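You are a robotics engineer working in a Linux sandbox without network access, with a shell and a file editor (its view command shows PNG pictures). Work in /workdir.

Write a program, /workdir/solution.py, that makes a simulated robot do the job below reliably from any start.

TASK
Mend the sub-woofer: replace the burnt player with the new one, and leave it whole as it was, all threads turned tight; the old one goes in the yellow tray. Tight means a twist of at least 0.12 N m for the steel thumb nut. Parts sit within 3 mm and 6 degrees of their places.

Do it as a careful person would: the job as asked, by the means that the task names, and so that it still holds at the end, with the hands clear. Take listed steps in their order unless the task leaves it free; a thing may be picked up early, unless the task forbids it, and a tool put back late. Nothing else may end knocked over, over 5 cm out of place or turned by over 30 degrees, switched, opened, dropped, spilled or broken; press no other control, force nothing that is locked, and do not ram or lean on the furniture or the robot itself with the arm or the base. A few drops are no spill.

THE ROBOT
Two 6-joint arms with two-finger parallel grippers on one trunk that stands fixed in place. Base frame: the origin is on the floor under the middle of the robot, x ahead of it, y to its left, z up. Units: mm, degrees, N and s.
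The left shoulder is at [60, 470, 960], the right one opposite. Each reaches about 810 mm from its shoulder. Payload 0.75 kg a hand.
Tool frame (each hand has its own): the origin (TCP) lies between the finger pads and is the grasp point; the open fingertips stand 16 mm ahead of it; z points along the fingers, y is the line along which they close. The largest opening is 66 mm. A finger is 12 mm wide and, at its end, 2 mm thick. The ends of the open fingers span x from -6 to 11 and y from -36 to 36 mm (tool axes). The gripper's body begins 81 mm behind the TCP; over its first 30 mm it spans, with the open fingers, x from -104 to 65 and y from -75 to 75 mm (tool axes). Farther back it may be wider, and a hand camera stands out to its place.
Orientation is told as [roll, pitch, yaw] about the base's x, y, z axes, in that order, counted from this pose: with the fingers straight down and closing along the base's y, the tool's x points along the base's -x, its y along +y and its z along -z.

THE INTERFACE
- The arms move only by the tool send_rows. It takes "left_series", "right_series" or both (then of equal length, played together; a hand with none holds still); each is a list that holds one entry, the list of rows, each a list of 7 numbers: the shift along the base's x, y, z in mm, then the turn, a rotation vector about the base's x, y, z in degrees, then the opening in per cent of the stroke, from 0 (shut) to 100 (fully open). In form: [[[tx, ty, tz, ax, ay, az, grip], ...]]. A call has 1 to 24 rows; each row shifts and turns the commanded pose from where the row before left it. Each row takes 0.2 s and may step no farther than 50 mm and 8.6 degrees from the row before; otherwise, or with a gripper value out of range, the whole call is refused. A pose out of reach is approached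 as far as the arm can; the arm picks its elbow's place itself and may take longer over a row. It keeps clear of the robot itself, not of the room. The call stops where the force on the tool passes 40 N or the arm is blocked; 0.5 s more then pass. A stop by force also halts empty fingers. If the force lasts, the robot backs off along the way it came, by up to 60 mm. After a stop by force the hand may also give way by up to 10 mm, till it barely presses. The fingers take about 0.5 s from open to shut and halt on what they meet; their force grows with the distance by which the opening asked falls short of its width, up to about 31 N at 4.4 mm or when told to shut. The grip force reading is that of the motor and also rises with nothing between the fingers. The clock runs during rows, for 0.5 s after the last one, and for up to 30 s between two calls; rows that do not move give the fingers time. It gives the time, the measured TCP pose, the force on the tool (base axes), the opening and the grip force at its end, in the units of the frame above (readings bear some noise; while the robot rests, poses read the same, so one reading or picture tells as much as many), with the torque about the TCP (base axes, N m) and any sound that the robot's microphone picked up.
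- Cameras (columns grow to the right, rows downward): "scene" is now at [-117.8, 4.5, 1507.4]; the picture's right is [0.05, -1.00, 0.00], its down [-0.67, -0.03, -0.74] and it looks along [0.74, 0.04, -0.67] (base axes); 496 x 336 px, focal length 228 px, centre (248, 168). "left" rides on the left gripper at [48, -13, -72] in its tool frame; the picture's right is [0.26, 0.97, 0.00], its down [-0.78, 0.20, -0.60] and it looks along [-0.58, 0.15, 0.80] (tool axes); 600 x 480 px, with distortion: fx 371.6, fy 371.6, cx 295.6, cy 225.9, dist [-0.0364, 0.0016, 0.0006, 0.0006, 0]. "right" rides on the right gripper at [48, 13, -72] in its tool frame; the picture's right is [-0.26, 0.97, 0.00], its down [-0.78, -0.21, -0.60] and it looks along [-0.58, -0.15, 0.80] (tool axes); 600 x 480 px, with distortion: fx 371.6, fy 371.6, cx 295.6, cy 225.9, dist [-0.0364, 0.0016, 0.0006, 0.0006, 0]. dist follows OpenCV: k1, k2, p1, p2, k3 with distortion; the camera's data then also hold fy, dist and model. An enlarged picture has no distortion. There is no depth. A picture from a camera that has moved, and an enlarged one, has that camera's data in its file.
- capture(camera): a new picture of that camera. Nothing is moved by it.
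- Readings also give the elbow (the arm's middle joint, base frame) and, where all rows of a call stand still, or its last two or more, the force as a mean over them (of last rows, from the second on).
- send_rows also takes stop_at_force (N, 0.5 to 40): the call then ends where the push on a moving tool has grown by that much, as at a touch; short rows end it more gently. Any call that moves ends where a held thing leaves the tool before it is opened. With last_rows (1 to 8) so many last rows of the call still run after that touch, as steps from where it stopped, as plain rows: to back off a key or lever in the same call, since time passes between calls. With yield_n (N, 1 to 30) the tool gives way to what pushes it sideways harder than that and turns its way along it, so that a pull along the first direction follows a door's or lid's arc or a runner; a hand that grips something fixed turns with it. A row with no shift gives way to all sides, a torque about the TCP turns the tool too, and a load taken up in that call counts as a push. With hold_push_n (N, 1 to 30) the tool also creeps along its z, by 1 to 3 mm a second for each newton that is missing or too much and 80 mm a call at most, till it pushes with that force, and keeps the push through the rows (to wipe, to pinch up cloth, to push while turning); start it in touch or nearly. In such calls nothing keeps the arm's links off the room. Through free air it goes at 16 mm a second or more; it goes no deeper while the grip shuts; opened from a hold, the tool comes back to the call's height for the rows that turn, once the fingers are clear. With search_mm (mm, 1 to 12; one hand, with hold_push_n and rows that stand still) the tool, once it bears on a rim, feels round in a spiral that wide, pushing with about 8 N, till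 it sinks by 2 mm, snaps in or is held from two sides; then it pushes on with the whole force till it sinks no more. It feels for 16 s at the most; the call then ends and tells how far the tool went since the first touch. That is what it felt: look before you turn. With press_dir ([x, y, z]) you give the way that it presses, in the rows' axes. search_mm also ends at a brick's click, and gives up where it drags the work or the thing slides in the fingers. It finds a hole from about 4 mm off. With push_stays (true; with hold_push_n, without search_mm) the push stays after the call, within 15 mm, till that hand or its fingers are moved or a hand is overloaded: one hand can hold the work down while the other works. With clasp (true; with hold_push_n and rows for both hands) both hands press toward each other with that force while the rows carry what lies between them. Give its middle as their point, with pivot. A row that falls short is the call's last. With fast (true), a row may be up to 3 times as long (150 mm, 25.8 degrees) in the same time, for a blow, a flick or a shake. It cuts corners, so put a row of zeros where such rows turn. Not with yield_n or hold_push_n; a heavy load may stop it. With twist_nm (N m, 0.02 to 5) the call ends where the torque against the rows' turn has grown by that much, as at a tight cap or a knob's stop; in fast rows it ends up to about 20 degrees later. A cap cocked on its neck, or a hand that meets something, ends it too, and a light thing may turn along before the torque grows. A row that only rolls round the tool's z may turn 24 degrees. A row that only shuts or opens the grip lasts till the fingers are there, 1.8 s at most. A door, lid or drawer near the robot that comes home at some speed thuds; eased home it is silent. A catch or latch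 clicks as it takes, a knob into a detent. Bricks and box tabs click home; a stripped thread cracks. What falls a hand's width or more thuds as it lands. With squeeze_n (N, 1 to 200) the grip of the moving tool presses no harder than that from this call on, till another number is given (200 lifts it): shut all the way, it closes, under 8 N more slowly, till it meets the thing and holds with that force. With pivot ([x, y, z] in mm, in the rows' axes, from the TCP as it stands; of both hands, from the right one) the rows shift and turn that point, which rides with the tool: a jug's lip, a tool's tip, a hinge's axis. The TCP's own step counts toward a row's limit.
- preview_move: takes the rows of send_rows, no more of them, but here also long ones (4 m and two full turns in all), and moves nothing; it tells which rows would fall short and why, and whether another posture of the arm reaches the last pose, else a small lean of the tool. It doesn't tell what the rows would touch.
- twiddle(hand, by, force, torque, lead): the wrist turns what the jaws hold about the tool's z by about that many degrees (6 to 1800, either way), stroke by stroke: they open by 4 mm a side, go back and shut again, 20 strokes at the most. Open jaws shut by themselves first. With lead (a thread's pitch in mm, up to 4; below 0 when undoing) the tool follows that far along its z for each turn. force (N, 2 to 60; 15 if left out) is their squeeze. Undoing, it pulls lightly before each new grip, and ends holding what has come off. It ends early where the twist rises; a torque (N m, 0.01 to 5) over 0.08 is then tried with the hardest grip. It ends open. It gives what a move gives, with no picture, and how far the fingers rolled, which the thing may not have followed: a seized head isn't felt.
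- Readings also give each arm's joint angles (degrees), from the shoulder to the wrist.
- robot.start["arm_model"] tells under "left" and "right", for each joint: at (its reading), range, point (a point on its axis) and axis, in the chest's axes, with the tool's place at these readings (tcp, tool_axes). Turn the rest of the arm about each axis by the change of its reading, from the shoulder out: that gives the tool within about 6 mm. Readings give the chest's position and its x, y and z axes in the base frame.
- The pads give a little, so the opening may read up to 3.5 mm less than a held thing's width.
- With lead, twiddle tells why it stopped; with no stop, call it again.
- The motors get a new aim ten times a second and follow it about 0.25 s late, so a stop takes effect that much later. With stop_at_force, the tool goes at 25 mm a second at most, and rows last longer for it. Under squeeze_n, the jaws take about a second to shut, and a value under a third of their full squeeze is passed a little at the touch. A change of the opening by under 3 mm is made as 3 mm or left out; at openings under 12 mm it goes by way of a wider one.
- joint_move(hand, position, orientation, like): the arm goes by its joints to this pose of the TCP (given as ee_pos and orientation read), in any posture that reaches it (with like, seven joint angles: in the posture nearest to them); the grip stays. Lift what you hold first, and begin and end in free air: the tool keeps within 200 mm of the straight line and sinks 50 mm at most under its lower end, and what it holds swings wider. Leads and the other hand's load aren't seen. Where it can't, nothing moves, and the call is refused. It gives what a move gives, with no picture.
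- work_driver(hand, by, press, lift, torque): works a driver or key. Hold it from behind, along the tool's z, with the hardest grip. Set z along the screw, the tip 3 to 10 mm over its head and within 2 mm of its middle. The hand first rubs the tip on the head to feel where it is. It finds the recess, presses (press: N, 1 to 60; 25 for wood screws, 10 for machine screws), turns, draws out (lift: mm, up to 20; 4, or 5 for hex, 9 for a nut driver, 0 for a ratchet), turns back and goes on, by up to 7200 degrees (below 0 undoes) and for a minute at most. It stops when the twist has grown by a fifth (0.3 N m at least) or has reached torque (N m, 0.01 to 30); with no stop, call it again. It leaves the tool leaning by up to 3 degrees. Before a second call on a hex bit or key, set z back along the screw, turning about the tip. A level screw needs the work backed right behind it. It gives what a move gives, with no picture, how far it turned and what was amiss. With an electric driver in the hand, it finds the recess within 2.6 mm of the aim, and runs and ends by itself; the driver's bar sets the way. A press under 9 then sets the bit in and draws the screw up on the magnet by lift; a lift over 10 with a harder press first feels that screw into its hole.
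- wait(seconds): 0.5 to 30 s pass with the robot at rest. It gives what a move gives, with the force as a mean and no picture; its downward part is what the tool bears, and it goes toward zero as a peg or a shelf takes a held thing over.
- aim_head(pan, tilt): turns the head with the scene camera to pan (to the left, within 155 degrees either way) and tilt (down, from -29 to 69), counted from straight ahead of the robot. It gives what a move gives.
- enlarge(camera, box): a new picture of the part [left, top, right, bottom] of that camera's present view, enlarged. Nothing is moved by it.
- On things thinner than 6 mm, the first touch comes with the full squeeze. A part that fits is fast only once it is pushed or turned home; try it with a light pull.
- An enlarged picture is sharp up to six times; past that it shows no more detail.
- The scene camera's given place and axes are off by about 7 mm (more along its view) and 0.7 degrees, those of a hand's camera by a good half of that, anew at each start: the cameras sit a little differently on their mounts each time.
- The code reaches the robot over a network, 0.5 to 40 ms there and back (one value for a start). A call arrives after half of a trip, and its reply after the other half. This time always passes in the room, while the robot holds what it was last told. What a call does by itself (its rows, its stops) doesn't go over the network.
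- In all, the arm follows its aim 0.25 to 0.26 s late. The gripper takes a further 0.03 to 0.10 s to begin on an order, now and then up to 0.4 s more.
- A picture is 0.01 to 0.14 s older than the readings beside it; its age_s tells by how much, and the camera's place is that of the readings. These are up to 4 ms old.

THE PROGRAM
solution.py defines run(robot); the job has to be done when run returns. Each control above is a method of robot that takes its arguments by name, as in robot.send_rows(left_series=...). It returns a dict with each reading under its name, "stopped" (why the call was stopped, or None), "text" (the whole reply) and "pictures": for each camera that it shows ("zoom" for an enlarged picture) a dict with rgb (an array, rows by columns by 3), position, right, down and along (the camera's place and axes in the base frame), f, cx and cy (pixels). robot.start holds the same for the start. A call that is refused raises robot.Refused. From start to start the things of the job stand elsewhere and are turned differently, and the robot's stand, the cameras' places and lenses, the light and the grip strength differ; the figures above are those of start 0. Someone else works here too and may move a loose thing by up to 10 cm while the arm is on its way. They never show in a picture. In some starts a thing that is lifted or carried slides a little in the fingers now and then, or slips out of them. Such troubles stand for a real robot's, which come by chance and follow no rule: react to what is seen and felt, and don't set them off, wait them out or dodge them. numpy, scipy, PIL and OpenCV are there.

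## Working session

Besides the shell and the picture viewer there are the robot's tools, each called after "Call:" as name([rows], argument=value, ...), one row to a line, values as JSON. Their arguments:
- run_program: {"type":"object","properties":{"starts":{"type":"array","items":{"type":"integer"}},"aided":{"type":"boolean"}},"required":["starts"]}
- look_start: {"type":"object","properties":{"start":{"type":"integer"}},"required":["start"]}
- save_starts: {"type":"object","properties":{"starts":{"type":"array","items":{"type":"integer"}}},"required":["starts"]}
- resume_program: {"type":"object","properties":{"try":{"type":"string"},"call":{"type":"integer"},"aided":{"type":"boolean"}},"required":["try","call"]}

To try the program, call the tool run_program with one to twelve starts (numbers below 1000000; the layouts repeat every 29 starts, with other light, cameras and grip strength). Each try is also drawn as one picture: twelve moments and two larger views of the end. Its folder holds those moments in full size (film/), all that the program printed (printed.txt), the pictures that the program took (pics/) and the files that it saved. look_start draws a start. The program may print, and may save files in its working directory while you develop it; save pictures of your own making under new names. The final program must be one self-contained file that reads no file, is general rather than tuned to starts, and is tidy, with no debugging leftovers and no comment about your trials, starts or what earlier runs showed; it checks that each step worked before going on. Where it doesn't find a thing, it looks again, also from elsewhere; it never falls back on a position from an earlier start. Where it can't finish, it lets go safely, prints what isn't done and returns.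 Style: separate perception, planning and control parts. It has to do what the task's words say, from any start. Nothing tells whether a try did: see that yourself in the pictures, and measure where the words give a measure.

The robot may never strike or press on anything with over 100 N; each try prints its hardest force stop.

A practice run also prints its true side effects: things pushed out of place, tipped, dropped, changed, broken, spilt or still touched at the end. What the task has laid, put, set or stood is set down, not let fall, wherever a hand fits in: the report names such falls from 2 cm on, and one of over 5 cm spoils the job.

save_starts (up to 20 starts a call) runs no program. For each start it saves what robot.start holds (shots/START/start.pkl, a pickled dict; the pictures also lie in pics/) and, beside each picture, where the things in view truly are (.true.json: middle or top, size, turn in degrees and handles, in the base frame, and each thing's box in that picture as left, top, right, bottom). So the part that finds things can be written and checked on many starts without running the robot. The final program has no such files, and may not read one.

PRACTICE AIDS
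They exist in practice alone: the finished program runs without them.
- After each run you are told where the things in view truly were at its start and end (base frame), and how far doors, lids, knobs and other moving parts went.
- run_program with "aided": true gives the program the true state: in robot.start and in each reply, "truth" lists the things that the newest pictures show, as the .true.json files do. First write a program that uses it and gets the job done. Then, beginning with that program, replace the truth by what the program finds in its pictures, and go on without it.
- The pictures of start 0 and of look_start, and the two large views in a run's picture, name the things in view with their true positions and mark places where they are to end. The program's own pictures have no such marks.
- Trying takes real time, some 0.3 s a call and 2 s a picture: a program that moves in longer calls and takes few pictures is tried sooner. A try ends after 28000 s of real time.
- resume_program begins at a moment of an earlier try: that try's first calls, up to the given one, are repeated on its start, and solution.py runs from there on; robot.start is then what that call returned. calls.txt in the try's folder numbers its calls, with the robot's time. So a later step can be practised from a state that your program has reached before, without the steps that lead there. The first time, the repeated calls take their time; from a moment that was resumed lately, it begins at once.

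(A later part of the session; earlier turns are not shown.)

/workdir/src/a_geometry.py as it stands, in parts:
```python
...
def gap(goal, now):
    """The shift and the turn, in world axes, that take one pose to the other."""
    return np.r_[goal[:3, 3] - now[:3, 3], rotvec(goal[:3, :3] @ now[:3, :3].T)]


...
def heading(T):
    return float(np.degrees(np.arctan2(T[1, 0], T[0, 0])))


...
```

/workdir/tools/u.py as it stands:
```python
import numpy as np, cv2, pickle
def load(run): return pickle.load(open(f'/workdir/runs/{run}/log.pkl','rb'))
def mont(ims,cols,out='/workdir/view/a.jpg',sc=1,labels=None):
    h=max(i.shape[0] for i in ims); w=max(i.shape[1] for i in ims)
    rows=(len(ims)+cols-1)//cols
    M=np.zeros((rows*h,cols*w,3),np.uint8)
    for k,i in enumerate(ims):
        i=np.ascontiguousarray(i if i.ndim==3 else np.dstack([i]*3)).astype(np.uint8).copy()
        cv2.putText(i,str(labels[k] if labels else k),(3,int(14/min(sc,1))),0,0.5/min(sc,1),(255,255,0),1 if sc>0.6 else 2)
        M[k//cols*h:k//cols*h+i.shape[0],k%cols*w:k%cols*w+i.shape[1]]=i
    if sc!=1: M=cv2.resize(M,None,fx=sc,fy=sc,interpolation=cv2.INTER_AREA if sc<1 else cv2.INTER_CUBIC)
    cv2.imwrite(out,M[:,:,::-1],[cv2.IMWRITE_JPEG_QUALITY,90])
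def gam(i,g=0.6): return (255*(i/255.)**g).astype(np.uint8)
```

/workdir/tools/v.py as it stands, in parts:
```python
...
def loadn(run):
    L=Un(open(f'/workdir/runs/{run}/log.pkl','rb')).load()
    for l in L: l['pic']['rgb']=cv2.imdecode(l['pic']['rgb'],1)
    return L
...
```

```bash
cd /workdir && cat src/j_skills.py src/k_job.py exp/common.py
```

```text
# ======================================================================================
# Control: handling the parts
# ======================================================================================

STROKE_TURN = 44.  # what the fingers can turn a nut by without touching the player
THREAD_PITCH, THREAD_TURNS = .8, 6.5
TIGHT = .12  # N m


class Skills:
    def __init__(self, bench, hands, eyes, planner):
        self.bench, self.hands, self.eyes, self.planner = bench, hands, eyes, planner

    def call_hand(self, side):
        for hand in self.hands.values():
            if hand.side != side:
                hand.retire()
        return self.hands[side]

    # ---- picking and placing

    def grasp(self, hand, part, hold):
        """Shuts the fingers on a part, with the tool at `hold` in the part's frame."""
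        over = max(part.height - part.hold[2], 8)
        hand.grip = 100 * part.gape / Hand.STROKE
        hand.travel(shift(z=over + 18) @ part.pose @ hold)
        self.eyes.confirm(hand, part)
        hand.settle(part.pose @ hold, .8, 1.2)
        hand.set_grip(0)
        if not -2 < hand.opening - part.width < 4:
            hand.set_grip(part.gape)
            raise Lost(part)

    def lift(self, hand, part, hold, force):
        """Draws the grasped part off its place."""
        slid = apply(inv(hand.pose) @ part.pose, part.hold) - apply(inv(hold), part.hold)
        part.gripped = self.eyes.check_load(hand, part, shift(slid[0], 0, slid[2]) @ inv(hold), standing=True)
        if not hand.pull(part.depth + 1 if part.seated else 5, force):
            hand.ease()
            hand.set_grip(part.gape)
            raise Mishap(f"the {part.name} does not come off")
        if hand.opening < part.width - 4:
            hand.set_grip(part.gape)
            raise Lost(part)
        part.place(hand.pose @ part.gripped, hand)
        hand.load = part
        hand.rise(15)

    def offer(self, hand, base, target, depth=0., aside=(0, 0)):
        """Lowers the load onto a target that rides on `base`; gives how high over it the load stopped."""
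        part = hand.load
        relative = inv(base.pose) @ target if base else None
        hand.travel(shift(z=depth + 22) @ target @ inv(part.local))
        part.local = self.eyes.check_load(hand, part, part.gripped)
        if base:
            if part is not self.bench.panel:
                self.eyes.confirm(hand, base)
            target = base.pose @ relative
        goal = target @ inv(part.local) @ shift(*aside)
        hand.settle(shift(z=depth + 5) @ goal, .4 if depth else 1.5, 2)
        return hand.sink(goal, steer_above=depth - 2)

    def mate(self, part, places, depth, play):
        """Lowers a part onto its mates till it is within `play` of one of its places; gives the hand."""
        woofer = self.bench.woofer
        hand, target = self.bring(part, lambda: woofer.pose @ np.array(places))
        place = inv(woofer.pose) @ target
        for aside in ((0, 0), (0, 0), (1.5, 0), (-1.5, 0), (0, 1.2), (0, -1.2), (3, 0), (-3, 0)):
            if self.offer(hand, woofer, woofer.pose @ place, depth, aside) < play:
                return hand
            hand.rise(depth + 5)
        self.set_down(hand, None, self.planner.book(part))
        raise Mishap(f"the {part.name} does not go into its place")

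    def push_home(self, hand, part, spot):
        """Presses on a spot of a part with the shut fingertips; tells whether it is home."""
        tools = part.pose @ grasps(part)[0]
        goal = pose(tools[np.abs(hand.arm.roll(tools)).argmin(), :3, :3], apply(part.pose, spot)) @ shift(-2, 0, -TIP)
        hand.grip = 0.
        hand.travel(shift(z=20) @ goal)
        hand.settle(shift(z=6) @ goal, 1.5, 2)
        hand.sink(goal)
        home = hand.press(33) or hand.miss(goal)[2] > -1
        hand.rise(25)
        return home

    def let_go(self, hand, part):
        hand.set_grip(part.gape)
        hand.rise(max(part.height - part.hold[2], 8) + 20)

    def release(self, hand, carrier=None):
        part = hand.load
        hand.ease(0)
        part.place(level(part.pose), carrier)
        hand.load = None
        self.let_go(hand, part)

    def bring(self, part, goals, prices=0., loosen=None):
        """Gets a part into a hand that can put it at one of the goals(); gives the hand and that goal."""
        for _ in range(4):
            holder = next((hand for hand in self.hands.values() if hand.load is part), None)
            leg = self.planner.leg(part, goals(), prices, holder and holder.side)
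            hand = self.call_hand(leg.side)
            if not holder:
                if part.carrier is None:
                    self.eyes.locate(hand, part)
                    leg = self.planner.leg(part, goals(), prices)
                    hand = self.call_hand(leg.side)
                if part.seated and loosen:
                    loosen(hand, part, leg.grasp)
                else:
                    self.grasp(hand, part, leg.stance @ leg.grasp)
                    part.local = part.local @ leg.stance
                    self.lift(hand, part, leg.grasp, 32 if part.seated else 15)
                leg = self.planner.leg(part, goals(), prices, hand.side)
            if leg.last:
                return hand, leg.target
            self.set_down(hand, None, leg.target)
        raise Mishap(f"the {part.name} could not be passed on")

    def set_down(self, hand, base, target):
        part = hand.load
        if abs(self.offer(hand, base, target, 0)) > 6:
            raise Mishap(f"the place for the {part.name} is not free")
        self.release(hand, base if base is self.bench.woofer else None)
        self.eyes.confirm(hand, part)

    # ---- the sub-woofer as a whole

    def slide(self, goal):
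        """Slides the closed sub-woofer over the table by the ring of its port."""
        woofer = self.bench.woofer
        side, hold = self.planner.slide(goal)
        hand = self.call_hand(side)
        self.grasp(hand, woofer, hold)
        hold = inv(woofer.pose) @ hand.pose
        try:
            for _ in range(50):
                error = gap(goal @ hold, hand.pose)
                if norm(error[:2]) < 3:
                    break
                if norm(hand.force[:2]) > 28:
                    raise Mishap("the sub-woofer does not slide")
                ahead = error[:2] * min(1, 10 / norm(error[:2]))
                hand.send(split(np.r_[ahead, np.clip(.3 * (hand.force[2] - 3) + error[2], -2, 1), .3 * error[3:]], 5))
        finally:
            self.eyes.calibration.move_box(hand.pose @ inv(hold))
        hand.ease()
        hand.set_grip(woofer.gape)
        hand.rise(35)
        self.eyes.sight(hand)

    # ---- threads

    def spin_nut(self, hand, nut, hold, turns):
        """Turns a nut on its stud, below zero downward; stops early where it gets tight."""
        angle = np.sign(turns) * STROKE_TURN
        for count in range(round(180 * turns / angle)):
            hand.stroke(angle, nut.pose @ spin(angle / 2) @ hold, 2)
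            height = nut.local[2, 3] - nut.seat[2, 3] + THREAD_PITCH * angle / 180
            nut.local = shift(z=np.clip(height, 0, THREAD_PITCH * THREAD_TURNS)) @ nut.seat
            if hand.opening < nut.width - 4:
                raise Lost(nut)
            if count % 3 == 2:
                self.eyes.sight(hand)
            if angle < 0 and hand.torque[2] > TIGHT and hand.wind(0) > TIGHT:
                nut.local = nut.seat
                return

    def unscrew(self, hand, nut, hold):
        """Turns a nut till it comes off its stud, and lifts it."""
        self.grasp(hand, nut, spin(STROKE_TURN / 2) @ hold)
        hand.ease()
        self.spin_nut(hand, nut, hold, max(THREAD_TURNS - (nut.local[2, 3] - nut.seat[2, 3]) / THREAD_PITCH, .25))
        for _ in range(10):
            if hand.pull(3, 9):
                nut.local = shift(z=3.5) @ nut.local @ spin(STROKE_TURN / 2)
                return self.lift(hand, nut, hold, 14)
            hand.ease()
            self.spin_nut(hand, nut, hold, .5)
        raise Mishap(f"the {nut.name} does not come off")

    def start_nut(self, nut):
        """Sets a nut on its stud and turns it till the thread holds; gives the hand and its grasp."""
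        raised = shift(z=THREAD_PITCH * THREAD_TURNS) @ nut.seat
        places = [raised @ spin(angle - STROKE_TURN / 2) for angle in (0, 180)]
        hand = self.mate(nut, places, nut.depth - THREAD_PITCH * THREAD_TURNS, 2.5)
        hand.load = None
        self.bench.seat(nut)
        hold = min(grasps(nut)[0], key=lambda hold: norm(gap(nut.pose @ hold, hand.pose)))
        for _ in range(3):
            nut.local = raised
            hand.ease()
            self.spin_nut(hand, nut, hold, -2)
            if not hand.pull(3, 8):
                hand.ease()
                return hand, hold
            hand.sink(nut.pose @ hold)
        raise Mishap(f"the {nut.name} does not catch its thread")

    def tighten(self, hand, nut, hold):
        """Turns a nut down in small steps till it takes well over the twist asked for."""
        firm = 0
        for count in range(30):
            hand.stroke(-STROKE_TURN, nut.pose @ spin(-STROKE_TURN / 2) @ hold, shares=())
            for _ in range(5):
                twist = hand.wind(STROKE_TURN / 5)
                firm += twist > 1.3 * TIGHT
                if firm > 1 and twist > 2 * TIGHT or firm > 5:
                    return
            if count % 4 == 3:
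                self.eyes.sight(hand)
        raise Mishap(f"the {nut.name} does not get tight")


# ======================================================================================
# The job
# ======================================================================================

ATTEMPTS = 6


class Job:
    def __init__(self, robot):
        arms = {side: Kinematics(robot.start, side) for side in ("left", "right")}
        calibration = Calibration(arms, shift(z=TABLE_GUESS))
        self.bench = Bench(calibration)
        self.hands = {side: Hand(robot, side, calibration) for side in arms}
        self.eyes = Eyes(robot, self.bench, self.hands, calibration)
        self.planner = Planner(self.bench, arms)
        self.skills = Skills(self.bench, self.hands, self.eyes, self.planner)
        self.home = None

    def steps(self):
        bench = self.bench
        first, second = bench.nuts
        return [("find the things", self.survey, ()),
                ("bring the sub-woofer within reach", self.make_room, ()),
                *[(f"pull off {knob.name}", self.park, (knob,)) for knob in bench.knobs],
                ("lift off the face panel", self.park, (bench.panel,)),
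                *[(f"undo {nut.name}", self.remove_nut, (nut,)) for nut in bench.nuts],
                ("lift off the clamp frame", self.remove_frame, ()),
                ("put the burnt player in the tray", self.discard, ()),
                ("put in the new player", self.insert, (bench.new,)),
                ("put back the clamp frame", self.insert, (bench.frame,)),
                (f"screw on {first.name}", self.screw_on, (first, False)),
                (f"screw on and tighten {second.name}", self.screw_on, (second, True)),
                (f"tighten {first.name}", self.screw_on, (first, True)),
                ("press the face panel home", self.push_on, (bench.panel, (12, 0, 32))),
                *[(f"press {knob.name} home", self.push_on, (knob, knob.height * UP)) for knob in bench.knobs],
                ("slide the sub-woofer back", self.slide_back, ())]

    def attempt(self, step, *arguments):
        """Does a step; after a mishap it backs off, looks for what has gone, and tries again."""
        trouble = None
        for _ in range(ATTEMPTS):
            try:
                if trouble:
                    for hand in self.hands.values():
                        hand.withdraw()
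                if isinstance(trouble, Lost):
                    self.eyes.find_again(trouble.part)
                return step(*arguments)
            except Mishap as mishap:
                trouble = mishap
        raise trouble

    def give_up(self):
        """Sets down what is held, and takes the hands clear."""
        for hand in self.hands.values():
            with suppress(Mishap):
                hand.withdraw()
                if hand.load:
                    self.lay(hand.load, None, self.planner.free_spots(hand.load, range(0, 360, 30), 15, 30))
            with suppress(Mishap):
                hand.retire()

    # ---- the steps

    def survey(self):
        self.eyes.survey()
        self.home = self.bench.woofer.pose

    def make_room(self):
        bench, planner = self.bench, self.planner
        planner.booked.clear()
        try:
            place = planner.working_place()
        except Mishap:
            spots = planner.free_spots(bench.new, range(0, 360, 30), 25, 25)
            prices = np.array([-norm(gap(spot, bench.woofer.pose)[:2]) / 3 for spot in spots])
            self.lay(bench.new, None, spots, prices - prices.min())
            place = planner.working_place()
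        if norm(gap(place, bench.woofer.pose)) > 1:
            self.skills.slide(place)
        for part in (bench.panel, *bench.knobs):
            planner.book(part)

    def lay(self, part, base, places, prices=0., loosen=None):
        hand, target = self.skills.bring(part, lambda: base.pose @ np.array(places) if base else places, prices, loosen)
        self.skills.set_down(hand, base, target)

    def park(self, part):
        self.lay(part, None, [self.planner.book(part)])

    def remove_nut(self, nut):
        place = shift(-32 + .75 * (nut.seat[0, 3] - CRADLE[0]), -2, DECK)
        self.lay(nut, self.bench.woofer, [place @ spin(angle) for angle in (-90, 90)], loosen=self.skills.unscrew)

    def remove_frame(self):
        self.lay(self.bench.frame, self.bench.panel, [shift(-36, 0, 32) @ spin(angle) for angle in (-30, 30, 150, 210)])

    def discard(self):
        angles = grid((0, 180), (0, -15, 15, -30, 30))
        self.lay(self.bench.old, self.bench.tray, [shift(z=4) @ spin(angle) for angle in angles.sum(1)], np.abs(angles[:, 1]))

    def insert(self, part):
        places = [part.seat @ spin(angle) for angle in range(0, 360, part.period)]
        hand = self.skills.mate(part, places, part.depth, 2)
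        self.skills.release(hand, self.bench.woofer)
        self.check_seat(hand, part)

    def push_on(self, part, spot):
        """Presses a push fit home: in the grip, and if that is not enough, with the fingertips on a spot."""
        hand, home = self.hands[self.planner.worker], False
        if not part.seated:
            hand = self.skills.mate(part, [part.seat], part.depth, 5)
            home = hand.press(26)
            self.skills.release(hand, self.bench.woofer)
            self.check_seat(hand, part)
        if not home and not self.skills.push_home(hand, part, spot):
            raise Mishap(f"the {part.name} does not go home")

    def check_seat(self, hand, part):
        if part is self.bench.panel:
            self.bench.seat(part)
        self.eyes.confirm(hand, part)
        error = gap(part.local, part.seat)
        if norm(error[:2]) > 3 or abs(error[2]) > 5 or part.period and abs(wrap(error[5], part.period)) > 5:
            raise Mishap(f"the {part.name} does not sit in its place")
        self.bench.seat(part)

    def screw_on(self, nut, tight):
        skills = self.skills
        if nut.seated:
            leg = self.planner.leg(nut, [nut.pose])
            hand, hold = skills.call_hand(leg.side), leg.grasp
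            skills.grasp(hand, nut, spin(-STROKE_TURN / 2) @ hold)
            hand.ease()
        else:
            hand, hold = skills.start_nut(nut)
        if nut.local[2, 3] > nut.seat[2, 3]:
            skills.spin_nut(hand, nut, hold, (nut.seat[2, 3] - nut.local[2, 3]) / THREAD_PITCH)
        if tight:
            skills.tighten(hand, nut, hold)
        skills.let_go(hand, nut)

    def slide_back(self):
        if norm(gap(self.home, self.bench.woofer.pose)) > 12:
            self.skills.slide(self.home)
        for hand in self.hands.values():
            hand.retire()


def run(robot):
    job = Job(robot)
    steps = job.steps()
    for index, (_, step, arguments) in enumerate(steps):
        try:
            job.attempt(step, *arguments)
        except Mishap as mishap:
            job.give_up()
            print(f"Stopped, as {mishap}. Not done: {'; '.join(name for name, _, _ in steps[index:])}.")
            return
# ---------------------------------------------------------------- development harness
import pickle, functools, traceback
np.set_printoptions(precision=1, suppress=True, linewidth=200)
LOG=[]; CTX=[]; STATE=None; STOP=99; CALLS0=0
def extra(r): return [l for l in r['text'].split('\n') if not l.startswith(('left_','right_','left joints','right joints','time','chest','head '))]
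class Proxy:
    def __init__(s,r,n=0): s.r=r; s.n=n; s.t=0; s.start=r.start; s.Refused=r.Refused; s.truth=None; s.rows=open('rows.txt','w')
    def __getattr__(s,k):
        def f(**a):
            r=getattr(s.r,k)(**a); s.n+=1; s.t=r.get('time',s.t)
            if r.get('pictures'): s.pic=list(r['pictures'].values())[0]; s.truth=r.get('truth')
            s.last=r
            if k=='send_rows' and (extra(r) or r['stopped']): say('  !',r['stopped'],*extra(r))
            return r
        return f
    def __reduce__(s): return (get_proxy,())
def get_proxy(): return PX
FULL=open('full.txt','w')
def say(*a):
    print('%4d %4.0f'%(PX.n,PX.t),*a,file=FULL,flush=True)
    if LOUD or '**' in str(a[0]) or a[0]=='END': print(PX.n,'s'+CTX[-1],*a)
LOUD=False
def tru(*names):
    for t in PX.truth or []:
        if 'centre' in t and any(n in t['name'] for n in names): say('    true',t['name'],t['centre'],t.get('yaw'),t.get('tilt'),t.get('foot_top_z'))
def hook(cls,name):
    def deco(g):
        f=getattr(cls,name); setattr(cls,name,functools.wraps(f)(lambda *a,**k:g(f,*a,**k)))
    return deco
def tipbox(h): return apply(inv(h.calibration.box())@h.pose,(0,0,16))
def keep(view,tag):
    p=dict(PX.pic); p['rgb']=cv2.imencode('.png',view.rgb)[1]
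    view.log=dict(tag=CTX[-1]+':'+tag,n=PX.n,pic=p,pose=view.pose,screens=list(view.screens),truth=PX.truth,fits=[]); LOG.append(view.log); return view
@hook(Eyes,'through')
def _(f,s,h,of_load=False):
    v=keep(f(s,h,of_load),'load' if of_load else h.side); v.log.update(tool=h.pose,mount=s.calibration.mount(h.side),box=s.calibration.box(),opening=h.opening); return v
@hook(Eyes,'scene')
def _(f,s,*a): return keep(f(s,*a),'scene')
_refine=refine; BEST=[]
def refine(view,shape,*a,**k):
    f=_refine(view,shape,*a,**k); BEST.append((f.merit,f,view,shape)); return f
def best():
    m,f,v,sh=max(BEST,key=lambda b:b[0]); v.log['fits'].append((sh,f.T)); return 'm%.2f n%d'%(m,f.count)
@hook(Eyes,'sight')
def _(f,s,h,*a):
    BEST.clear(); b=s.calibration.box()
    try: return f(s,h,*a)
    finally:
        t=best(); d=gap(s.calibration.box(),b)[[0,1,2,5]]
        if norm(d)>2.5 and CTX[-1]!='0' or float(t[1:5])<.58: say('  sight',t,d)
_bs=best_standing; SC=[0]
def best_standing(view,shape,*a,**k):
    r=_bs(view,shape,*a,**k); SC[0]=r[0]
    if r[1] is not None: view.log['fits'].append((shape,inv(view.pose)@r[1]))
    return r
@hook(Eyes,'accept')
def _(f,s,v,p,*a,**k):
    b=p.pose; r=f(s,v,p,*a,**k); say('  see',p.name,'%.2f'%SC[0],r and (p.pose[:3,3] if b is None else gap(p.pose,b)[[0,1,2,5]])); return r
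@hook(Eyes,'check_load')
def _(f,s,h,p,held,**k):
    BEST.clear(); r=f(s,h,p,held,**k); say('  load',best(),gap(r@shift(*p.hold),held@shift(*p.hold)),'w',h.opening); return r
@hook(Hand,'send')
def _(f,h,steps,*a,**k):
    try: return f(h,steps,*a,**k)
    finally: print(PX.n,PX.t,h.side[0],len(steps),np.sum(steps,0),'tip',tipbox(h),'F',h.force,'Tz %.2f'%h.torque[2],'w',h.opening,'lag',gap(h.aim,h.read)-h.free_lag,*extra(PX.last),file=PX.rows,flush=True); h.fmin=min(getattr(h,'fmin',0),h.force[2])
@hook(Hand,'sink')
def _(f,h,g,*a,**k): r=f(h,g,*a,**k); say('  sink left %.1f'%r,'xy',h.miss(g)[:2],'F',h.force); return r
@hook(Hand,'pull')
def _(f,h,*a): h.fmin=0; r=f(h,*a); say('  pull',a,r,'Fmin',h.fmin,'w',h.opening) if h.grip==0 or h.fmin<-7 else None; return r
@hook(Hand,'press')
def _(f,h,*a): z=h.pose[2,3]; r=f(h,*a); say('  press',r,'F',h.force,'dz %.1f'%(h.pose[2,3]-z),'strain %.0f'%h.strain); return r
TW=[]
@hook(Hand,'wind')
def _(f,h,a): r=f(h,a); TW.append(r); return r
@hook(Skills,'tighten')
def _(f,*a):
    TW.clear()
    try: f(*a)
    finally: say('  ** twists',len(TW),' '.join('%.2f'%t for t in TW[-7:]))
@hook(Mishap,'__init__')
def _(f,s,*a): f(s,*a); say('  ** MISHAP',*a,[x.name for x in traceback.extract_stack() if x.name not in('<lambda>','_','__init__')][-3:])
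@hook(Skills,'grasp')
def _(f,s,h,p,*a):
    f(s,h,p,*a)
    if GRASP_PICS: v=s.eyes.through(h); v.log.update(tag='grasp '+p.name,part=p.pose)
GRASP_PICS=False
@hook(Hand,'settle')
def _(f,h,g,*a):
    n=PX.n; f(h,g,*a)
    if PX.n-n>3: say('  settle',PX.n-n,h.miss(g),gap(g,h.pose)[3:],'slack %.0f'%h.arm.slack(h.read))
@hook(Planner,'leg')
def _(f,s,p,*a):
    g=f(s,p,*a)
    if len(p.leans)>1: say('  leg',g.side,'stance',rotvec(g.stance),'lean',round(180-tilt(g.grasp)),g.target[:2,3],round(heading(g.target)),g.last)
    return g
class Pk(pickle.Pickler):
    def persistent_id(s,o):
        if isinstance(o,Proxy): return 'PX'
        if isinstance(o,type) and globals().get(o.__name__) is o and o.__module__==Proxy.__module__: return o.__name__
class Un(pickle.Unpickler):
    def persistent_load(s,i): return globals()[i]
def save(o,name):
    with open(name,'wb') as f: Pk(f).dump(o)
def after(job): pass
def run(robot):
    global PX
    import io, zlib
    PX=Proxy(robot); first=0
    if STATE:
        job,first,PX.n=Un(io.BytesIO(zlib.decompress(STATE))).load()
        for h in job.hands.values():
            if h.side+'_ee_pos' in robot.start: h.note(robot.start)
        fresh=Bench(job.eyes.calibration)
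        for a,b in zip([job.bench.woofer]+job.bench.parts,[fresh.woofer]+fresh.parts):
            a.__dict__={**b.__dict__,**{k:v for k,v in a.__dict__.items() if k in('carrier','local','seated')}}
    else: job=Job(PX)
    try:
        for k,(name,f,a) in enumerate(job.steps()):
            if k<first: continue
            if k>=STOP: break
            CTX.append(str(k)); say('STEP',k,name)
            job.attempt(f,*a) if hasattr(job,'attempt') else f(*a)
            save((job,k+1,PX.n),'state%d.pkl'%(k+1))
        CTX.append('x'); say('END'); after(job)
    except Exception: print(''.join(traceback.format_exc().splitlines(True)[-7:]))
    finally: save(LOG,'log.pkl')
```

```bash
cd /workdir && cat src/b_vision.py; cat tools/rows.sh tools/ed.py tools/show.py; ls runs | tail -12
```

```text
# ======================================================================================
# Perception: fitting edge models to pictures
# ======================================================================================

class View:
    """A picture with its camera. `read` is the camera's pose as told, `pose` as believed."""

    def __init__(self, picture):
        self.rgb = np.ascontiguousarray(picture["rgb"], np.uint8)
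        self.height, self.width = self.rgb.shape[:2]
        self.focal = np.array([picture["f"], picture.get("fy", picture["f"])], float)
        self.centre = np.array([picture["cx"], picture["cy"]], float) - .5
        self.dist = np.array(picture.get("dist", np.zeros(5)), float)
        axes = np.column_stack([picture["right"], picture["down"], picture["along"]])
        self.read = pose(Rotation.from_matrix(axes).as_matrix(), picture["position"])
        self.pose = self.read
        self.screens = []  # (shape, pose in the camera) of things that hide others
        self.gradients = gradients(self.rgb, .8)
        self.white = float(np.percentile(self.rgb[::4, ::4].max(-1), 85))

    def project(self, points):
        """Pixels of points that are given in the camera's frame."""
        flat = points[..., :2] / np.maximum(points[..., 2:], 1.)
        x, y = flat[..., 0], flat[..., 1]
        r2 = np.minimum(x * x + y * y, 3.)
        k1, k2, p1, p2, k3 = self.dist
        k = 1 + r2 * (k1 + r2 * (k2 + r2 * k3))
        return np.stack([x * k + 2 * p1 * x * y + p2 * (r2 + 2 * x * x),
                         y * k + p1 * (r2 + 2 * y * y) + 2 * p2 * x * y], -1) * self.focal + self.centre

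    def pixels(self, points):
        """Pixels of points that are given in the world."""
        return self.project(apply(inv(self.pose), points))

    def rays(self, pixels):
        matrix = np.array([[self.focal[0], 0, self.centre[0]], [0, self.focal[1], self.centre[1]], [0, 0, 1]])
        flat = cv2.undistortPoints(np.asarray(pixels, float).reshape(-1, 1, 2), matrix, self.dist)
        return unit(np.c_[flat.reshape(-1, 2), np.ones(len(flat))])

    def inside(self, pixels, border=3):
        return (pixels > border).all(-1) & (pixels < np.array([self.width, self.height]) - 1 - border).all(-1)

    def screened(self, points):
        """Which points (camera frame) lie behind a known thing."""
        hidden = np.zeros(len(points), bool)
        for shape, T in self.screens:
            back = inv(T)
            hidden |= shape.hides(apply(back, points), back[:3, 3])
        return hidden

    def overhead(self, xs, ys, level):
        """A level plane as seen from above (rows by ys, columns by xs), and where it is in sight."""
        x, y = np.meshgrid(xs, ys)
        points = apply(inv(self.pose), np.dstack([x, y, np.full(x.shape, level)]))
        pixels = self.project(points).astype(np.float32)
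        crowding = (xs[1] - xs[0]) * self.focal[0] / max(np.median(points[..., 2]), 50)
        source = cv2.GaussianBlur(self.rgb, (0, 0), max(.4 * crowding, .3))
        sparse = points[::3, ::3]
        screened = self.screened(sparse.reshape(-1, 3)).reshape(sparse.shape[:2]).astype(np.uint8)
        screened = cv2.resize(cv2.dilate(screened, np.ones((3, 3))), x.shape[::-1]) > 0
        return (cv2.remap(source, pixels, None, cv2.INTER_LINEAR, borderMode=cv2.BORDER_REPLICATE),
                self.inside(pixels) & (points[..., 2] > 15) & ~screened)


DARK, GREY, YELLOW, GREEN = range(4)


def colours(rgb, white):
    """How much, from 0 to 1, pixels are of each of the colours above."""
    red, green, blue = np.moveaxis(np.asarray(rgb, np.float32) + 1, -1, 0)
    most, least = np.maximum(np.maximum(red, green), blue), np.minimum(np.minimum(red, green), blue)
    light = (most / white - .5) / .25
    return np.clip([1 - light, np.minimum(light + .7, (least / most - .74) / .08),
                    ((np.minimum(red, green) - blue) / most - .3) / .12,
                    (1 - np.maximum(red, blue) / green - .05) / .1], 0, 1)


def gradients(rgb, blur):
    smooth = cv2.GaussianBlur(rgb.astype(np.float32), (0, 0), blur)
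    return cv2.Sobel(smooth, -1, 1, 0, scale=1 / 8), cv2.Sobel(smooth, -1, 0, 1, scale=1 / 8)


def edge_maps(rgb, cell):
    """Coarse maps of edge strength: 16 by the way to the bright side, then 8 for either side."""
    gx, gy = gradients(rgb, 1.1)
    channel = (gx * gx + gy * gy).argmax(-1)[..., None]
    gx, gy = (np.take_along_axis(g, channel, -1)[..., 0] for g in (gx, gy))
    power, angle = gx * gx + gy * gy, np.arctan2(gy, gx)
    maps = []
    for sector in range(16):
        along = np.maximum(np.cos(angle - np.float32(sector * np.pi / 8)), 0)
        strength = cv2.dilate(power / (power + 16) * along ** 8, np.ones((cell | 1, cell | 1)))
        maps.append(cv2.GaussianBlur(strength, (0, 0), .6 * cell)[::cell, ::cell])
    return np.array(maps + [np.maximum(maps[k], maps[k + 8]) for k in range(8)])


class Shape:
    """A rigid thing: sampled edges, spots of known colour, and the solids that can hide them.

    An edge's sign is +1 where the inside of an outline is the brighter side, -1 where it is
    the darker one, and 0 where that depends on the light or the background."""

    def __init__(self, step):
        self.step = step
        self.points, self.tangents, self.signs = np.zeros((0, 3)), np.zeros((0, 3)), np.zeros(0)
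        self.spots, self.tints = np.zeros((0, 3)), np.zeros(0, int)
        self.hulls, self.posts, self.flanks, self.corners = [], [], [], []

    def _add(self, points, tangents, sign):
        self.points = np.r_[self.points, points]
        self.tangents = np.r_[self.tangents, tangents]
        self.signs = np.r_[self.signs, np.broadcast_to(sign, len(points))]

    def line(self, start, end, sign=0):
        start, end = np.array(start, float), np.array(end, float)
        count = max(1, int(norm(end - start) / self.step))
        self._add(start + np.outer((np.arange(count) + .5) / count, end - start),
                  np.tile(unit(end - start), (count, 1)), sign)

    def rect(self, x0, x1, y0, y1, z, sign=0):
        corners = [(x0, y0, z), (x1, y0, z), (x1, y1, z), (x0, y1, z)]
        for k in range(4):
            self.line(corners[k - 1], corners[k], sign)

    def circle(self, x, y, z, radius, sign=0):
        cos, sin = ring(1, max(12, int(2 * np.pi * radius / self.step))).T
        self._add(np.c_[x + radius * cos, y + radius * sin, z + 0 * cos], np.c_[-sin, cos, 0 * cos], sign)

    def paint(self, tint, places, z):
        self.spots = np.r_[self.spots, np.c_[places, np.full(len(places), z)]]
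        self.tints = np.r_[self.tints, [tint] * len(places)]

    def hull(self, normals, offsets):
        """A convex solid: all points p with normals @ p <= offsets."""
        self.hulls.append((np.array(normals, float), np.array(offsets, float) - .15))

    def block(self, x0, x1, y0, y1, z0, z1):
        self.hull(np.r_[np.eye(3), -np.eye(3)], [x1, y1, z1, -x0, -y0, -z0])
        self.corners.append(grid((x0, x1), (y0, y1), (z0, z1)))

    def post(self, x, y, z0, z1, radius, sign=None):
        """An upright cylinder; given a sign, its two flanks count as edges."""
        self.posts.append((x, y, z0 + .15, z1 - .15, radius - .15))
        self.corners.append(np.array([(x + dx, y + dy, z) for dx, dy in ring(radius, 12) for z in (z0, z1)]))
        if sign is not None:
            self.flanks.append((x, y, z0, z1, radius, sign))

    def join(self, other, place):
        x, y, z = place
        self._add(other.points + place, other.tangents, other.signs)
        self.corners += [corners + place for corners in other.corners]
        self.hulls += [(normals, offsets + normals @ place) for normals, offsets in other.hulls]
        self.posts += [tuple(np.add(post, (x, y, z, z, 0))) for post in other.posts]
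        self.flanks += [tuple(np.add(flank, (x, y, z, z, 0, 0))) for flank in other.flanks]
        return self

    def hides(self, points, eye):
        way = eye - points + 1e-7
        hidden = np.zeros(len(points), bool)
        for normals, offsets in self.hulls:
            speed = way @ normals.T
            when = (offsets - points @ normals.T) / speed
            hidden |= np.where(speed < 0, when, 0).max(1, initial=0) < np.where(speed > 0, when, 1).min(1, initial=1)
        for x, y, z0, z1, radius in self.posts:
            off = points[:, :2] - (x, y)
            a, b = (way[:, :2] ** 2).sum(1), (off * way[:, :2]).sum(1)
            root = np.sqrt(np.maximum(b * b - a * ((off * off).sum(1) - radius ** 2), 0))
            low, high = (z0 - points[:, 2]) / way[:, 2], (z1 - points[:, 2]) / way[:, 2]
            enter = np.maximum(np.maximum((-b - root) / a, np.minimum(low, high)), 0)
            hidden |= enter < np.minimum(np.minimum((-b + root) / a, np.maximum(low, high)), 1)
        return hidden

    def edges(self, eye):
        """Points, tangents and signs of the edges that can be seen from the eye."""
        points, tangents, signs = [self.points], [self.tangents], [self.signs]
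        for x, y, z0, z1, radius, sign in self.flanks:
            away = eye[:2] - (x, y)
            if norm(away) < 1.3 * radius:
                continue
            count = max(2, int(1.5 * (z1 - z0) / self.step))
            heights = z0 + (z1 - z0) * (np.arange(count) + .5) / count
            for side in (-1, 1):
                angle = np.arctan2(away[1], away[0]) + side * np.arccos(radius / norm(away))
                points.append(np.outer(heights, UP) + (x + radius * np.cos(angle), y + radius * np.sin(angle), 0))
                tangents.append(np.tile(side * UP, (count, 1)))
                signs.append(np.full(count, sign))
        points, tangents, signs = map(np.concatenate, (points, tangents, signs))
        free = ~self.hides(points, eye)
        return points[free], tangents[free], signs[free]


class Fit:
    """A shape's pose in a camera, with how much of its outline the picture bears out."""

    def __init__(self, T, weights, covariance):
        self.T, self.covariance = T, covariance
        self.support, self.count = float(np.sum(weights)), len(weights)
        self.merit = self.support / (self.count + 10)


def outline(view, shape, T):
    """The visible edge points of a shape at T: places in the camera, pixels, normals, signs."""
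    points, tangents, signs = shape.edges(inv(T)[:3, 3])
    points, tangents = apply(T, points), tangents @ T[:3, :3].T
    pixels = view.project(points)
    along = unit(view.project(points + .1 * tangents) - pixels)
    keep = (points[:, 2] > 15) & view.inside(pixels) & ~view.screened(points)
    return points[keep], pixels[keep], np.c_[along[:, 1], -along[:, 0]][keep], signs[keep]


def nearest_edges(view, pixels, normals, signs, width):
    """For each edge point: how far along its normal the picture's edge lies, and a weight."""
    span, step = np.ceil(2.5 * width) + 1, .5 if width < 3 else 1.
    offsets = np.arange(-span, span + .1, step)
    at = (pixels[:, None] + offsets[None, :, None] * normals[:, None]).astype(np.float32)
    gx, gy = (cv2.remap(g, at[..., 0], at[..., 1], cv2.INTER_CUBIC) for g in view.gradients)
    nx, ny = normals[:, 0, None, None], normals[:, 1, None, None]
    across = gx * nx + gy * ny
    size = np.sqrt((across ** 2).mean(-1))
    parallel = np.sqrt(((gy * nx - gx * ny) ** 2).mean(-1)) < .5 * size + .5
    valid = (parallel & (across.sum(-1) * signs[:, None] >= 0))[:, 1:-1]
    before, here, after = size[:, :-2], size[:, 1:-1], size[:, 2:]
    peak = valid & (here > before) & (here >= after) & (here > 1.5)
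    distance = offsets[1:-1] + step * np.clip(
        .5 * (before - after) / np.minimum(before - 2 * here + after, -1e-6), -.5, .5)
    weight = peak * here ** 2 / (here ** 2 + 12.) * np.exp(-.5 * (distance / width) ** 2)
    best = np.arange(len(pixels)), (weight * np.sqrt(here)).argmax(1)
    return distance[best], weight[best]


def refine(view, shape, prior, frame, spread, start=None, widths=(6, 4, 3, 2, 1.5, 1, 1, 1)):
    """Fits a shape's pose in the camera. `spread` is the doubt about the prior pose: three
    shifts and three turns along the axes of `frame`, which is given in the camera too."""
    T = prior if start is None else start
    stiffness, back = np.asarray(spread, float) ** -2, inv(frame)
    for width in widths:
        points, pixels, normals, signs = outline(view, shape, T)
        if len(points) < 8:
            return Fit(T, [], np.diag(1 / stiffness))
        distance, weight = nearest_edges(view, pixels, normals, signs, width)
        change = back @ T @ inv(prior) @ frame
        state = gap(change, np.eye(4))
        slope = np.stack([((view.project(points + .05 * frame[:3, k]) - pixels) * normals).sum(1) / .05
                          for k in range(3)], 1)
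        jacobian = np.c_[slope, np.radians(np.cross(apply(back, points) - state[:3], slope))]
        trust = weight / (.35 * width ** 2 * max(1, weight.sum() / 60))
        information = jacobian.T @ (jacobian * trust[:, None]) + np.diag(stiffness)
        step = np.linalg.solve(information, jacobian.T @ (trust * distance) - stiffness * state)
        T = frame @ moved(change, step) @ back @ prior
    return Fit(T, weight, np.linalg.inv(information))


def sectors(normals, signs):
    """The index into View.edge_maps for each edge point."""
    normals = normals * np.where(signs < 0, -1, 1)[..., None]
    sector = np.round(np.arctan2(normals[..., 1], normals[..., 0]) * 8 / np.pi).astype(int) % 16
    return np.where(signs == 0, 16 + sector % 8, sector)


def thinned(count, most):
    return np.linspace(0, count - 1, min(count, most)).astype(int)


def swivel_guesses(view, shape, T, reach, rolls=(-5, 0, 5), keep=8, cell=3):
    """Poses of a shape that suit the picture if the camera looks up to `reach` pixels astray."""
    _, pixels, normals, signs = outline(view, shape, T)
    if len(pixels) < 8:
        return []
    some = thinned(len(pixels), 300)
    pixels, normals, signs = pixels[some], normals[some], signs[some]
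    cells, spare = int(reach / cell) + 1, 30
    maps = np.pad(edge_maps(view.rgb, cell), [(0, 0)] + [(cells + spare,) * 2] * 2, constant_values=.15)
    middle, peaks = pixels.mean(0), []
    for roll in rolls:
        R = turn(roll * UP)[:2, :2]
        corners = np.round(((pixels - middle) @ R.T + middle) / cell).astype(int) + spare
        score = sum(maps[k, y:y + 2 * cells + 1, x:x + 2 * cells + 1]
                    for k, (x, y) in zip(sectors(normals @ R.T, signs), corners))
        peaks += [(score[y, x], roll, (x - cells) * cell, (y - cells) * cell)
                  for y, x in np.argwhere(score >= cv2.dilate(score, np.ones((5, 5))))]
    guesses = []
    for _, roll, dx, dy in sorted(peaks, reverse=True)[:keep]:
        old, new = view.rays([middle, middle + (dx, dy)])
        guesses.append(pose(turn(np.degrees(np.cross(old, new))) @ turn(roll * old)) @ T)
    return guesses


def colour_match(view, shape, T):
    """How well the picture bears out the colours of a shape at T: the worst of them counts."""
    points = apply(T, shape.spots)
    pixels = view.project(points)
    seen = view.inside(pixels) & ~view.screened(points) & ~shape.hides(shape.spots, inv(T)[:3, 3])
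    if not seen.any():
        return 1.
    found = colours([cv2.getRectSubPix(view.rgb, (3, 3), tuple(map(float, pixel))).mean((0, 1))
                     for pixel in pixels[seen]], view.white)
    tints = shape.tints[seen]
    return min(1., min(float(found[tint, tints == tint].mean()) for tint in set(tints)) / .7)


def overhead_guesses(view, shape, rest, centre, radius, headings, keep=10, cell=3):
    """Likely poses of a shape that lies as in `rest` on a level surface near the centre."""
    points, spots = apply(rest, shape.points), apply(rest, shape.spots)
    face = max(points[:, 2], key=lambda z: np.sum(np.abs(points[:, 2] - z) < 1))
    some = np.flatnonzero(np.abs(points[:, 2] - face) < 5)
    some = some[thinned(len(some), 140)]
    normals = np.cross(shape.tangents[some] @ rest[:3, :3].T, -UP)
    painted = np.abs(spots[:, 2] - face) < 20
    marks = np.r_[points[some], spots[painted]]
    weights = np.r_[np.full(len(some), 1 / len(some)), np.full(painted.sum(), .6 / max(painted.sum(), 1))]

    extent = np.linalg.norm(marks[:, :2], axis=1).max()
    size = max(extent / 24, 1.2)  # of a cell, in mm
    cells, spare = int(radius / size) + 1, int(extent / size) + 2
    steps = np.arange(-(cells + spare) * cell, (cells + spare) * cell + 1) * size / cell
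    rgb, seen = view.overhead(centre[0] + steps, centre[1] + steps, centre[2] + face)
    maps = np.r_[edge_maps(rgb, cell), colours(cv2.blur(rgb, (cell, cell))[::cell, ::cell], view.white)]
    maps[:, ~seen[::cell, ::cell]] = .15

    best, turned = np.zeros((2, 2 * cells + 1, 2 * cells + 1), np.float32)
    for angle in headings:
        R = turn(angle * UP)
        corners = np.round(marks @ R[:2].T / size).astype(int) + spare
        layers = np.r_[sectors(normals @ R[:2].T, shape.signs[some]), 24 + shape.tints[painted]]
        score = np.zeros_like(best)
        for layer, (x, y), weight in zip(layers, corners, weights):
            score += np.float32(weight) * maps[layer, y:y + 2 * cells + 1, x:x + 2 * cells + 1]
        turned[score > best] = angle
        best = np.maximum(best, score)
    peaks = sorted(np.argwhere(best >= cv2.dilate(best, np.ones((7, 7)))), key=lambda at: -best[tuple(at)])
    return [shift(*centre) @ shift((x - cells) * size, (y - cells) * size) @ spin(turned[y, x]) @ rest
            for y, x in peaks[:keep]]


def best_standing(view, shape, guesses, rise=2., lean=.7):
    """Refines guesses of where a shape stands; gives the best one's score, from 0 to 1, and pose."""
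    best, back = (0., None), inv(view.pose)
    for guess in guesses:
        fit = refine(view, shape, back @ guess, back @ shift(*guess[:3, 3]), (10, 10, rise, lean, lean, 10),
                     widths=(4, 3, 2, 1.5, 1, 1))
        score = fit.support / (fit.count + .1 * len(shape.points)) * colour_match(view, shape, fit.T)
        if score > best[0]:
            best = score, view.pose @ fit.T
    return best


#!/bin/bash
# rows.sh run from to
awk -v a=$2 -v b=$3 '$1>=a&&$1<=b' /workdir/runs/$1/rows.txt | sed 's/ [0-9.]* \([lr]\) [0-9]* \[[^]]*\]/ \1/; s/Tz [^ ]* //; s/  */ /g; s/\[ /[/g' | cut -c1-${4:-125}
def sub(f,a,b):
    f='/workdir/'+f; s=open(f).read(); assert a in s,(f,a); open(f,'w').write(s.replace(a,b,1))
def cut(f,a,z,b):
    f='/workdir/'+f; s=open(f).read(); i=s.index(a); j=s.index(z,i) if z else len(s); open(f,'w').write(s[:i]+b+s[j:])
exec(open('/workdir/tools/v.py').read())
# show.py run call call ... : pictures at (or last before) these calls with their fits
L=loadn(sys.argv[1]); S=[[l for l in L if l['n']<=int(n)][-1] for n in sys.argv[2:]]
mont([shown(l) for l in S],min(len(S),3 if len(S)!=4 else 2),sc=.75 if len(S)>2 else 1,labels=['%d %s'%(l['n'],l['tag']) for l in S])
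031_start0
032_start0
033_start0
034_start0
035_start1
035_start10
035_start11
035_start12
035_start14
035_start17
035_start3
035_start5
```

```bash
cd /workdir && cat tools/v.py && head -30 runs/035_start11/full.txt | cut -c1-150
```

```text
import sys,glob; sys.path[:0]=['/workdir/tools']
from u import *
exec(''.join(open(f).read() for f in sorted(glob.glob('/workdir/src/*.py'))))
def mkview(l):
    v=View(l['pic']); v.pose=l['pose']
    if l.get('mount') is not None: v.screens=[(finger_shape(l['opening'],.7),inv(l['mount']))]
    return v
def draw(view,shape,T,im=None,col=(255,0,0),up=1,g=.8):
    im=cv2.resize(gam(view.rgb,g),None,fx=up,fy=up,interpolation=cv2.INTER_CUBIC) if im is None else im
    for u in outline(view,shape,T)[1]: cv2.circle(im,tuple(np.round(((u+.5)*up-.5)*16).astype(int)),10,col,-1,cv2.LINE_AA,4)
    return im
def ortho(v,T,x0,x1,y0,y1,z,S=3,g=1):
    X,Y=np.meshgrid(np.arange(x0,x1,1/S),np.arange(y1,y0,-1/S)); uv=v.project(apply(T,np.dstack([X,Y,X*0+z]))).astype(np.float32)
    o=gam(cv2.remap(v.rgb,uv[...,0],uv[...,1],cv2.INTER_CUBIC),g); st=20 if S<4 else 10
    for x in range(-200,201,st):
        if x0<x<x1: cv2.putText(o,str(x),(int((x-x0)*S)-10,o.shape[0]-3),0,.35,(255,0,255))
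        for y in range(-200,201,st): cv2.circle(o,(int((x-x0)*S),int((y1-y)*S)),1,(255,0,255),-1)
    for y in range(-200,201,st): cv2.putText(o,str(y),(1,int((y1-y)*S)+4),0,.35,(255,0,255))
    return o
def truthpose(l,name,k=0):
    t=[t for t in l['truth'] if name in t['name'] and 'centre' in t][k]; return shift(*t['centre'][:2],t['foot_top_z'][0])@spin(t['yaw']+90)
def bundle(make,par,views,Ts,widths=(4,3,2,1.5,1,1),tie=None,ps=(10,3)):
    """fits shape parameters (dict) and per-view poses"""
    keys=list(par); x=np.array([par[k] for k in keys],float)+1e-3*np.arange(len(keys)); x0=x.copy(); Ts=list(Ts); n=len(x); tie=tie or list(range(len(views)))
    def allp(x,eye):
        s=make(**dict(zip(keys,x))); h=s.hides; s.hides=lambda p,e:np.zeros(len(p),bool); return s.edges(eye),h
    for wd in widths:
        m=max(tie)+1; H=np.diag(np.r_[np.full(n,1/25),np.tile([ps[0]**-2.]*3+[ps[1]**-2.]*3,m)]); b=np.r_[(x0-x)/25,np.zeros(6*m)]; sh=[]
        for v,T,i in zip(views,Ts,tie):
            eye=inv(T)[:3,3]; (P,D,S),h=allp(x,eye); Pc=apply(T,P); uv=v.project(Pc); t=unit(v.project(apply(T,P+.1*D))-uv); nn=np.c_[t[:,1],-t[:,0]]
            ok=~h(P,eye)&v.inside(uv)&~v.screened(Pc)&(Pc[:,2]>15)
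            if ok.sum()<5: sh.append(0); continue
            d,w=nearest_edges(v,uv[ok],nn[ok],S[ok],wd*(v.focal[0]/370)**.7); sh.append(w.mean()); J=np.zeros((ok.sum(),len(b)))
            f=lambda Q:((v.project(apply(T,Q))-uv)*nn).sum(1)[ok]/1e-5
            for k in range(n): J[:,k]=f(allp(x+1e-5*np.eye(n)[k],eye)[0][0])
            for k in range(6): J[:,n+6*i+k]=f(apply(motion(1e-5*np.eye(6)[k]),P))
            H+=J.T@(J*w[:,None]); b+=J.T@(w*d)
        dx=np.linalg.solve(H,b); x+=dx[:n]; Ts=[T@motion(dx[n+6*i:n+6*i+6]) for T,i in zip(Ts,tie)]
    sd=np.sqrt(np.diag(np.linalg.inv(H))); print(' '.join('%s=%.2f(%.2f)'%a for a in zip(keys,x,sd)),np.round(sh,2))
    return make(**dict(zip(keys,x))),Ts
class Un(pickle.Unpickler):
    def persistent_load(s,i): return globals()[i]
def loadn(run):
    L=Un(open(f'/workdir/runs/{run}/log.pkl','rb')).load()
    for l in L: l['pic']['rgb']=cv2.imdecode(l['pic']['rgb'],1)
    return L
def nview(l):
    v=View(l['pic']); v.pose=l['pose']; v.screens=l['screens']; return v
def shown(l):
    v=nview(l); im=gam(v.rgb,.8).copy()
    for (sh,T),c in zip(l['fits'][::-1],((255,0,0),(0,0,255),(255,0,255))): draw(v,sh,T,im,c)
    return im
   0    0 STEP 0 find the things
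  47   97   see yellow tray 0.71 [395.4 -20.7 749.9]
  49   97   see yellow tray 0.79 [ 1.2  1.3 -0.1  0.3]
  49   97   see new player 0.57 [395.1 297.9 753. ]
  51   97   see new player 0.68 [-1.4  0.1  1.5  0.4]
  51   97 STEP 1 bring the sub-woofer within reach
  53  106   sight m0.57 n227 [-2.1  1.6  0.7 -0.1]
  59  120   settle 6 [0.  0.2 0.2] [-0.2 -0.3  0. ] slack 25
  61  122   ** MISHAP the sub-woofer is not where it was expected ['make_room', 'slide', 'grasp']
  69  137   ** MISHAP the sub-woofer is not where it was expected ['make_room', 'slide', 'grasp']
  77  151   ** MISHAP the sub-woofer is not where it was expected ['make_room', 'slide', 'grasp']
  85  165   ** MISHAP the sub-woofer is not where it was expected ['make_room', 'slide', 'grasp']
  97  190   settle 7 [-1.   1.6 -5.1] [-0.2 -0.6  0.2] slack 21
  99  192   ** MISHAP the sub-woofer is not where it was expected ['make_room', 'slide', 'grasp']
 109  213   settle 5 [-0.4  0.6  0.5] [-0.3 -0.8  0.1] slack 23
 111  215   ** MISHAP the sub-woofer is not where it was expected ['make_room', 'slide', 'grasp']
```

```bash
cd /workdir && cat > /tmp/a.py <<'E'
exec(open('/workdir/tools/v.py').read())
np.set_printoptions(precision=1,suppress=True,linewidth=200)
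for s in (1,3,5,10,11,12,14,17):
    L=loadn('035_start%d'%s); S=[l for l in L if l['tag'].startswith('0:') and 'box' in l]
    nm=[t['name'] for t in S[0]['truth']]
    if s==1: print(nm)
    b=[l for l in L if 'box' in l and not l['tag'].startswith('0:')]
    b=(b or S[-1:])[0]['box']
    print(s,'box',b[:3,3],round(heading(b),1),[ (l['tag'],gap(l['mount'],[k for k in S if k['tag']==l['tag']][0]['mount'])) for l in (S[7],S[-1])])
    print('   ',os.popen('grep -m4 see runs/035_start%d/full.txt | cut -c15-60 | tr "\n" " "'%s).read())
E
sed -i '1i import os' /tmp/a.py; python3 /tmp/a.py
```

```text
['new player', 'clamp frame', 'sub-woofer face panel', 'black control knob', 'black control knob', 'black control knob', 'burnt player', 'yellow tray', 'small sub-woofer', 'yellow tray', 'yellow audio lead', 'red audio lead', 'purple jack plug', 'yellow jack plug', 'front right speaker', 'rear right speaker']
1 box [448.2 -52.2 739.6] 0.1 [('0:right', array([ 8.3,  0.4, -2. ,  0. , -0.2, -0.1])), ('0:left', array([ 3.8,  1.4, -9.7, -0.2, -0.1, -0.2]))]
    e yellow tray 0.72 [ 406.  -206.2  736.2] e yellow tray 0.77 [ 1.8 -1.5 -1.6 -1.2] e new player 0.42 [ 566.2 -189.5  739.8] e new player 0.70 [ 1.2 -0.  -1.  -0.9] 
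3 box [396.2 152.9 739.2] 1.1 [('0:left', array([ 3.8, -4.9, -6.5,  0.4, -0.2,  0.1])), ('0:right', array([ 1.6,  1. ,  0. , -0.5, -0.2, -1.3]))]
    e yellow tray 0.72 [328.2 -14.9 737.1] e yellow tray 0.79 [ 1.2  0.2 -1.6  0.3] e new player 0.58 [504.6   9.2 739.6] e new player 0.66 [ 0.8 -0.5 -0.3 -0.8] 
5 box [451.6  47.9 740.8] -0.1 [('0:left', array([-0.2,  0.7,  4.9, -0. ,  0.1, -0.1])), ('0:right', array([ 0.5,  3.7, -0.8, -0. , -0.3,  0.1]))]
    e yellow tray 0.72 [ 388.3 -113.5  738.4] e yellow tray 0.78 [ 0.6 -0.8  0.2  0.1] e new player 0.57 [ 534.3 -117.8  740.4] e new player 0.68 [-2.1  1.1  2.3 -0.9] 
10 box [445.8  51.7 739.7] 0.1 [('0:left', array([-4. ,  0.4, -0.2, -0.1,  0.3, -0.3])), ('0:right', array([ 1.1, -2.2, -3.4,  0.1, -0.1,  0.2]))]
    e yellow tray 0.72 [ 381.7 -145.2  736.9] e yellow tray 0.75 [ 1.6 -1.6 -1.2 -0.5] e new player 0.29 False e new player 0.05 False 
11 box [498.  142.4 752.4] -1.5 [('0:left', array([ 1.2, -2.2, -5.3,  0.1, -0.8,  0.4])), ('0:right', array([ 1.9, -0.5,  4.2,  0. ,  0. ,  0. ]))]
    e yellow tray 0.71 [395.4 -20.7 749.9] e yellow tray 0.79 [ 1.2  1.3 -0.1  0.3] e new player 0.57 [395.1 297.9 753. ] e new player 0.68 [-1.4  0.1  1.5  0.4] 
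12 box [397.   50.2 740. ] 0.1 [('0:left', array([-0.9, -2.3, -3.4,  0.1,  0.3, -0.4])), ('0:right', array([-1.1, -2.7,  4.8, -0.3,  0.3,  0.4]))]
    e yellow tray 0.75 [ 374.4 -154.9  737.5] e yellow tray 0.76 [ 4.  -1.2 -5.1 -0.2] e new player 0.59 [307.8 210.7 740.7] e new player 0.66 [ 0.5  1.  -0.1  0.2] 
14 box [539.  153.5 740.3] 0.5 [('0:left', array([ 5.4, -1.6, -8.4,  0.3, -0. ,  0. ])), ('0:right', array([-2.4,  0.2, -3.7,  0. , -0.2,  0.5]))]
    e yellow tray 0.78 [377.1 -21.3 737.7] e yellow tray 0.76 [ 6.7 -0.7 -8.8 -0.5] e new player 0.60 [519.3 -38.6 740.6] e new player 0.73 [-1.2 -0.7  1.5 -0.6] 
17 box [396.9 150.9 740.8] -0.5 [('0:left', array([ 2.9, -1. ,  0.5, -0.1,  0.1, -0.3])), ('0:right', array([ 2.6, -3.9, -3.5, -0.1, -0. ,  0.2]))]
    e yellow tray 0.75 [358.9 -65.  739. ] e yellow tray 0.79 [ 0.8 -0.6 -0.7  0.4] e new player 0.49 [298.4  20.2 741.3] e new player 0.61 [-0.3 -0.7  1.9 -0.6] 
```

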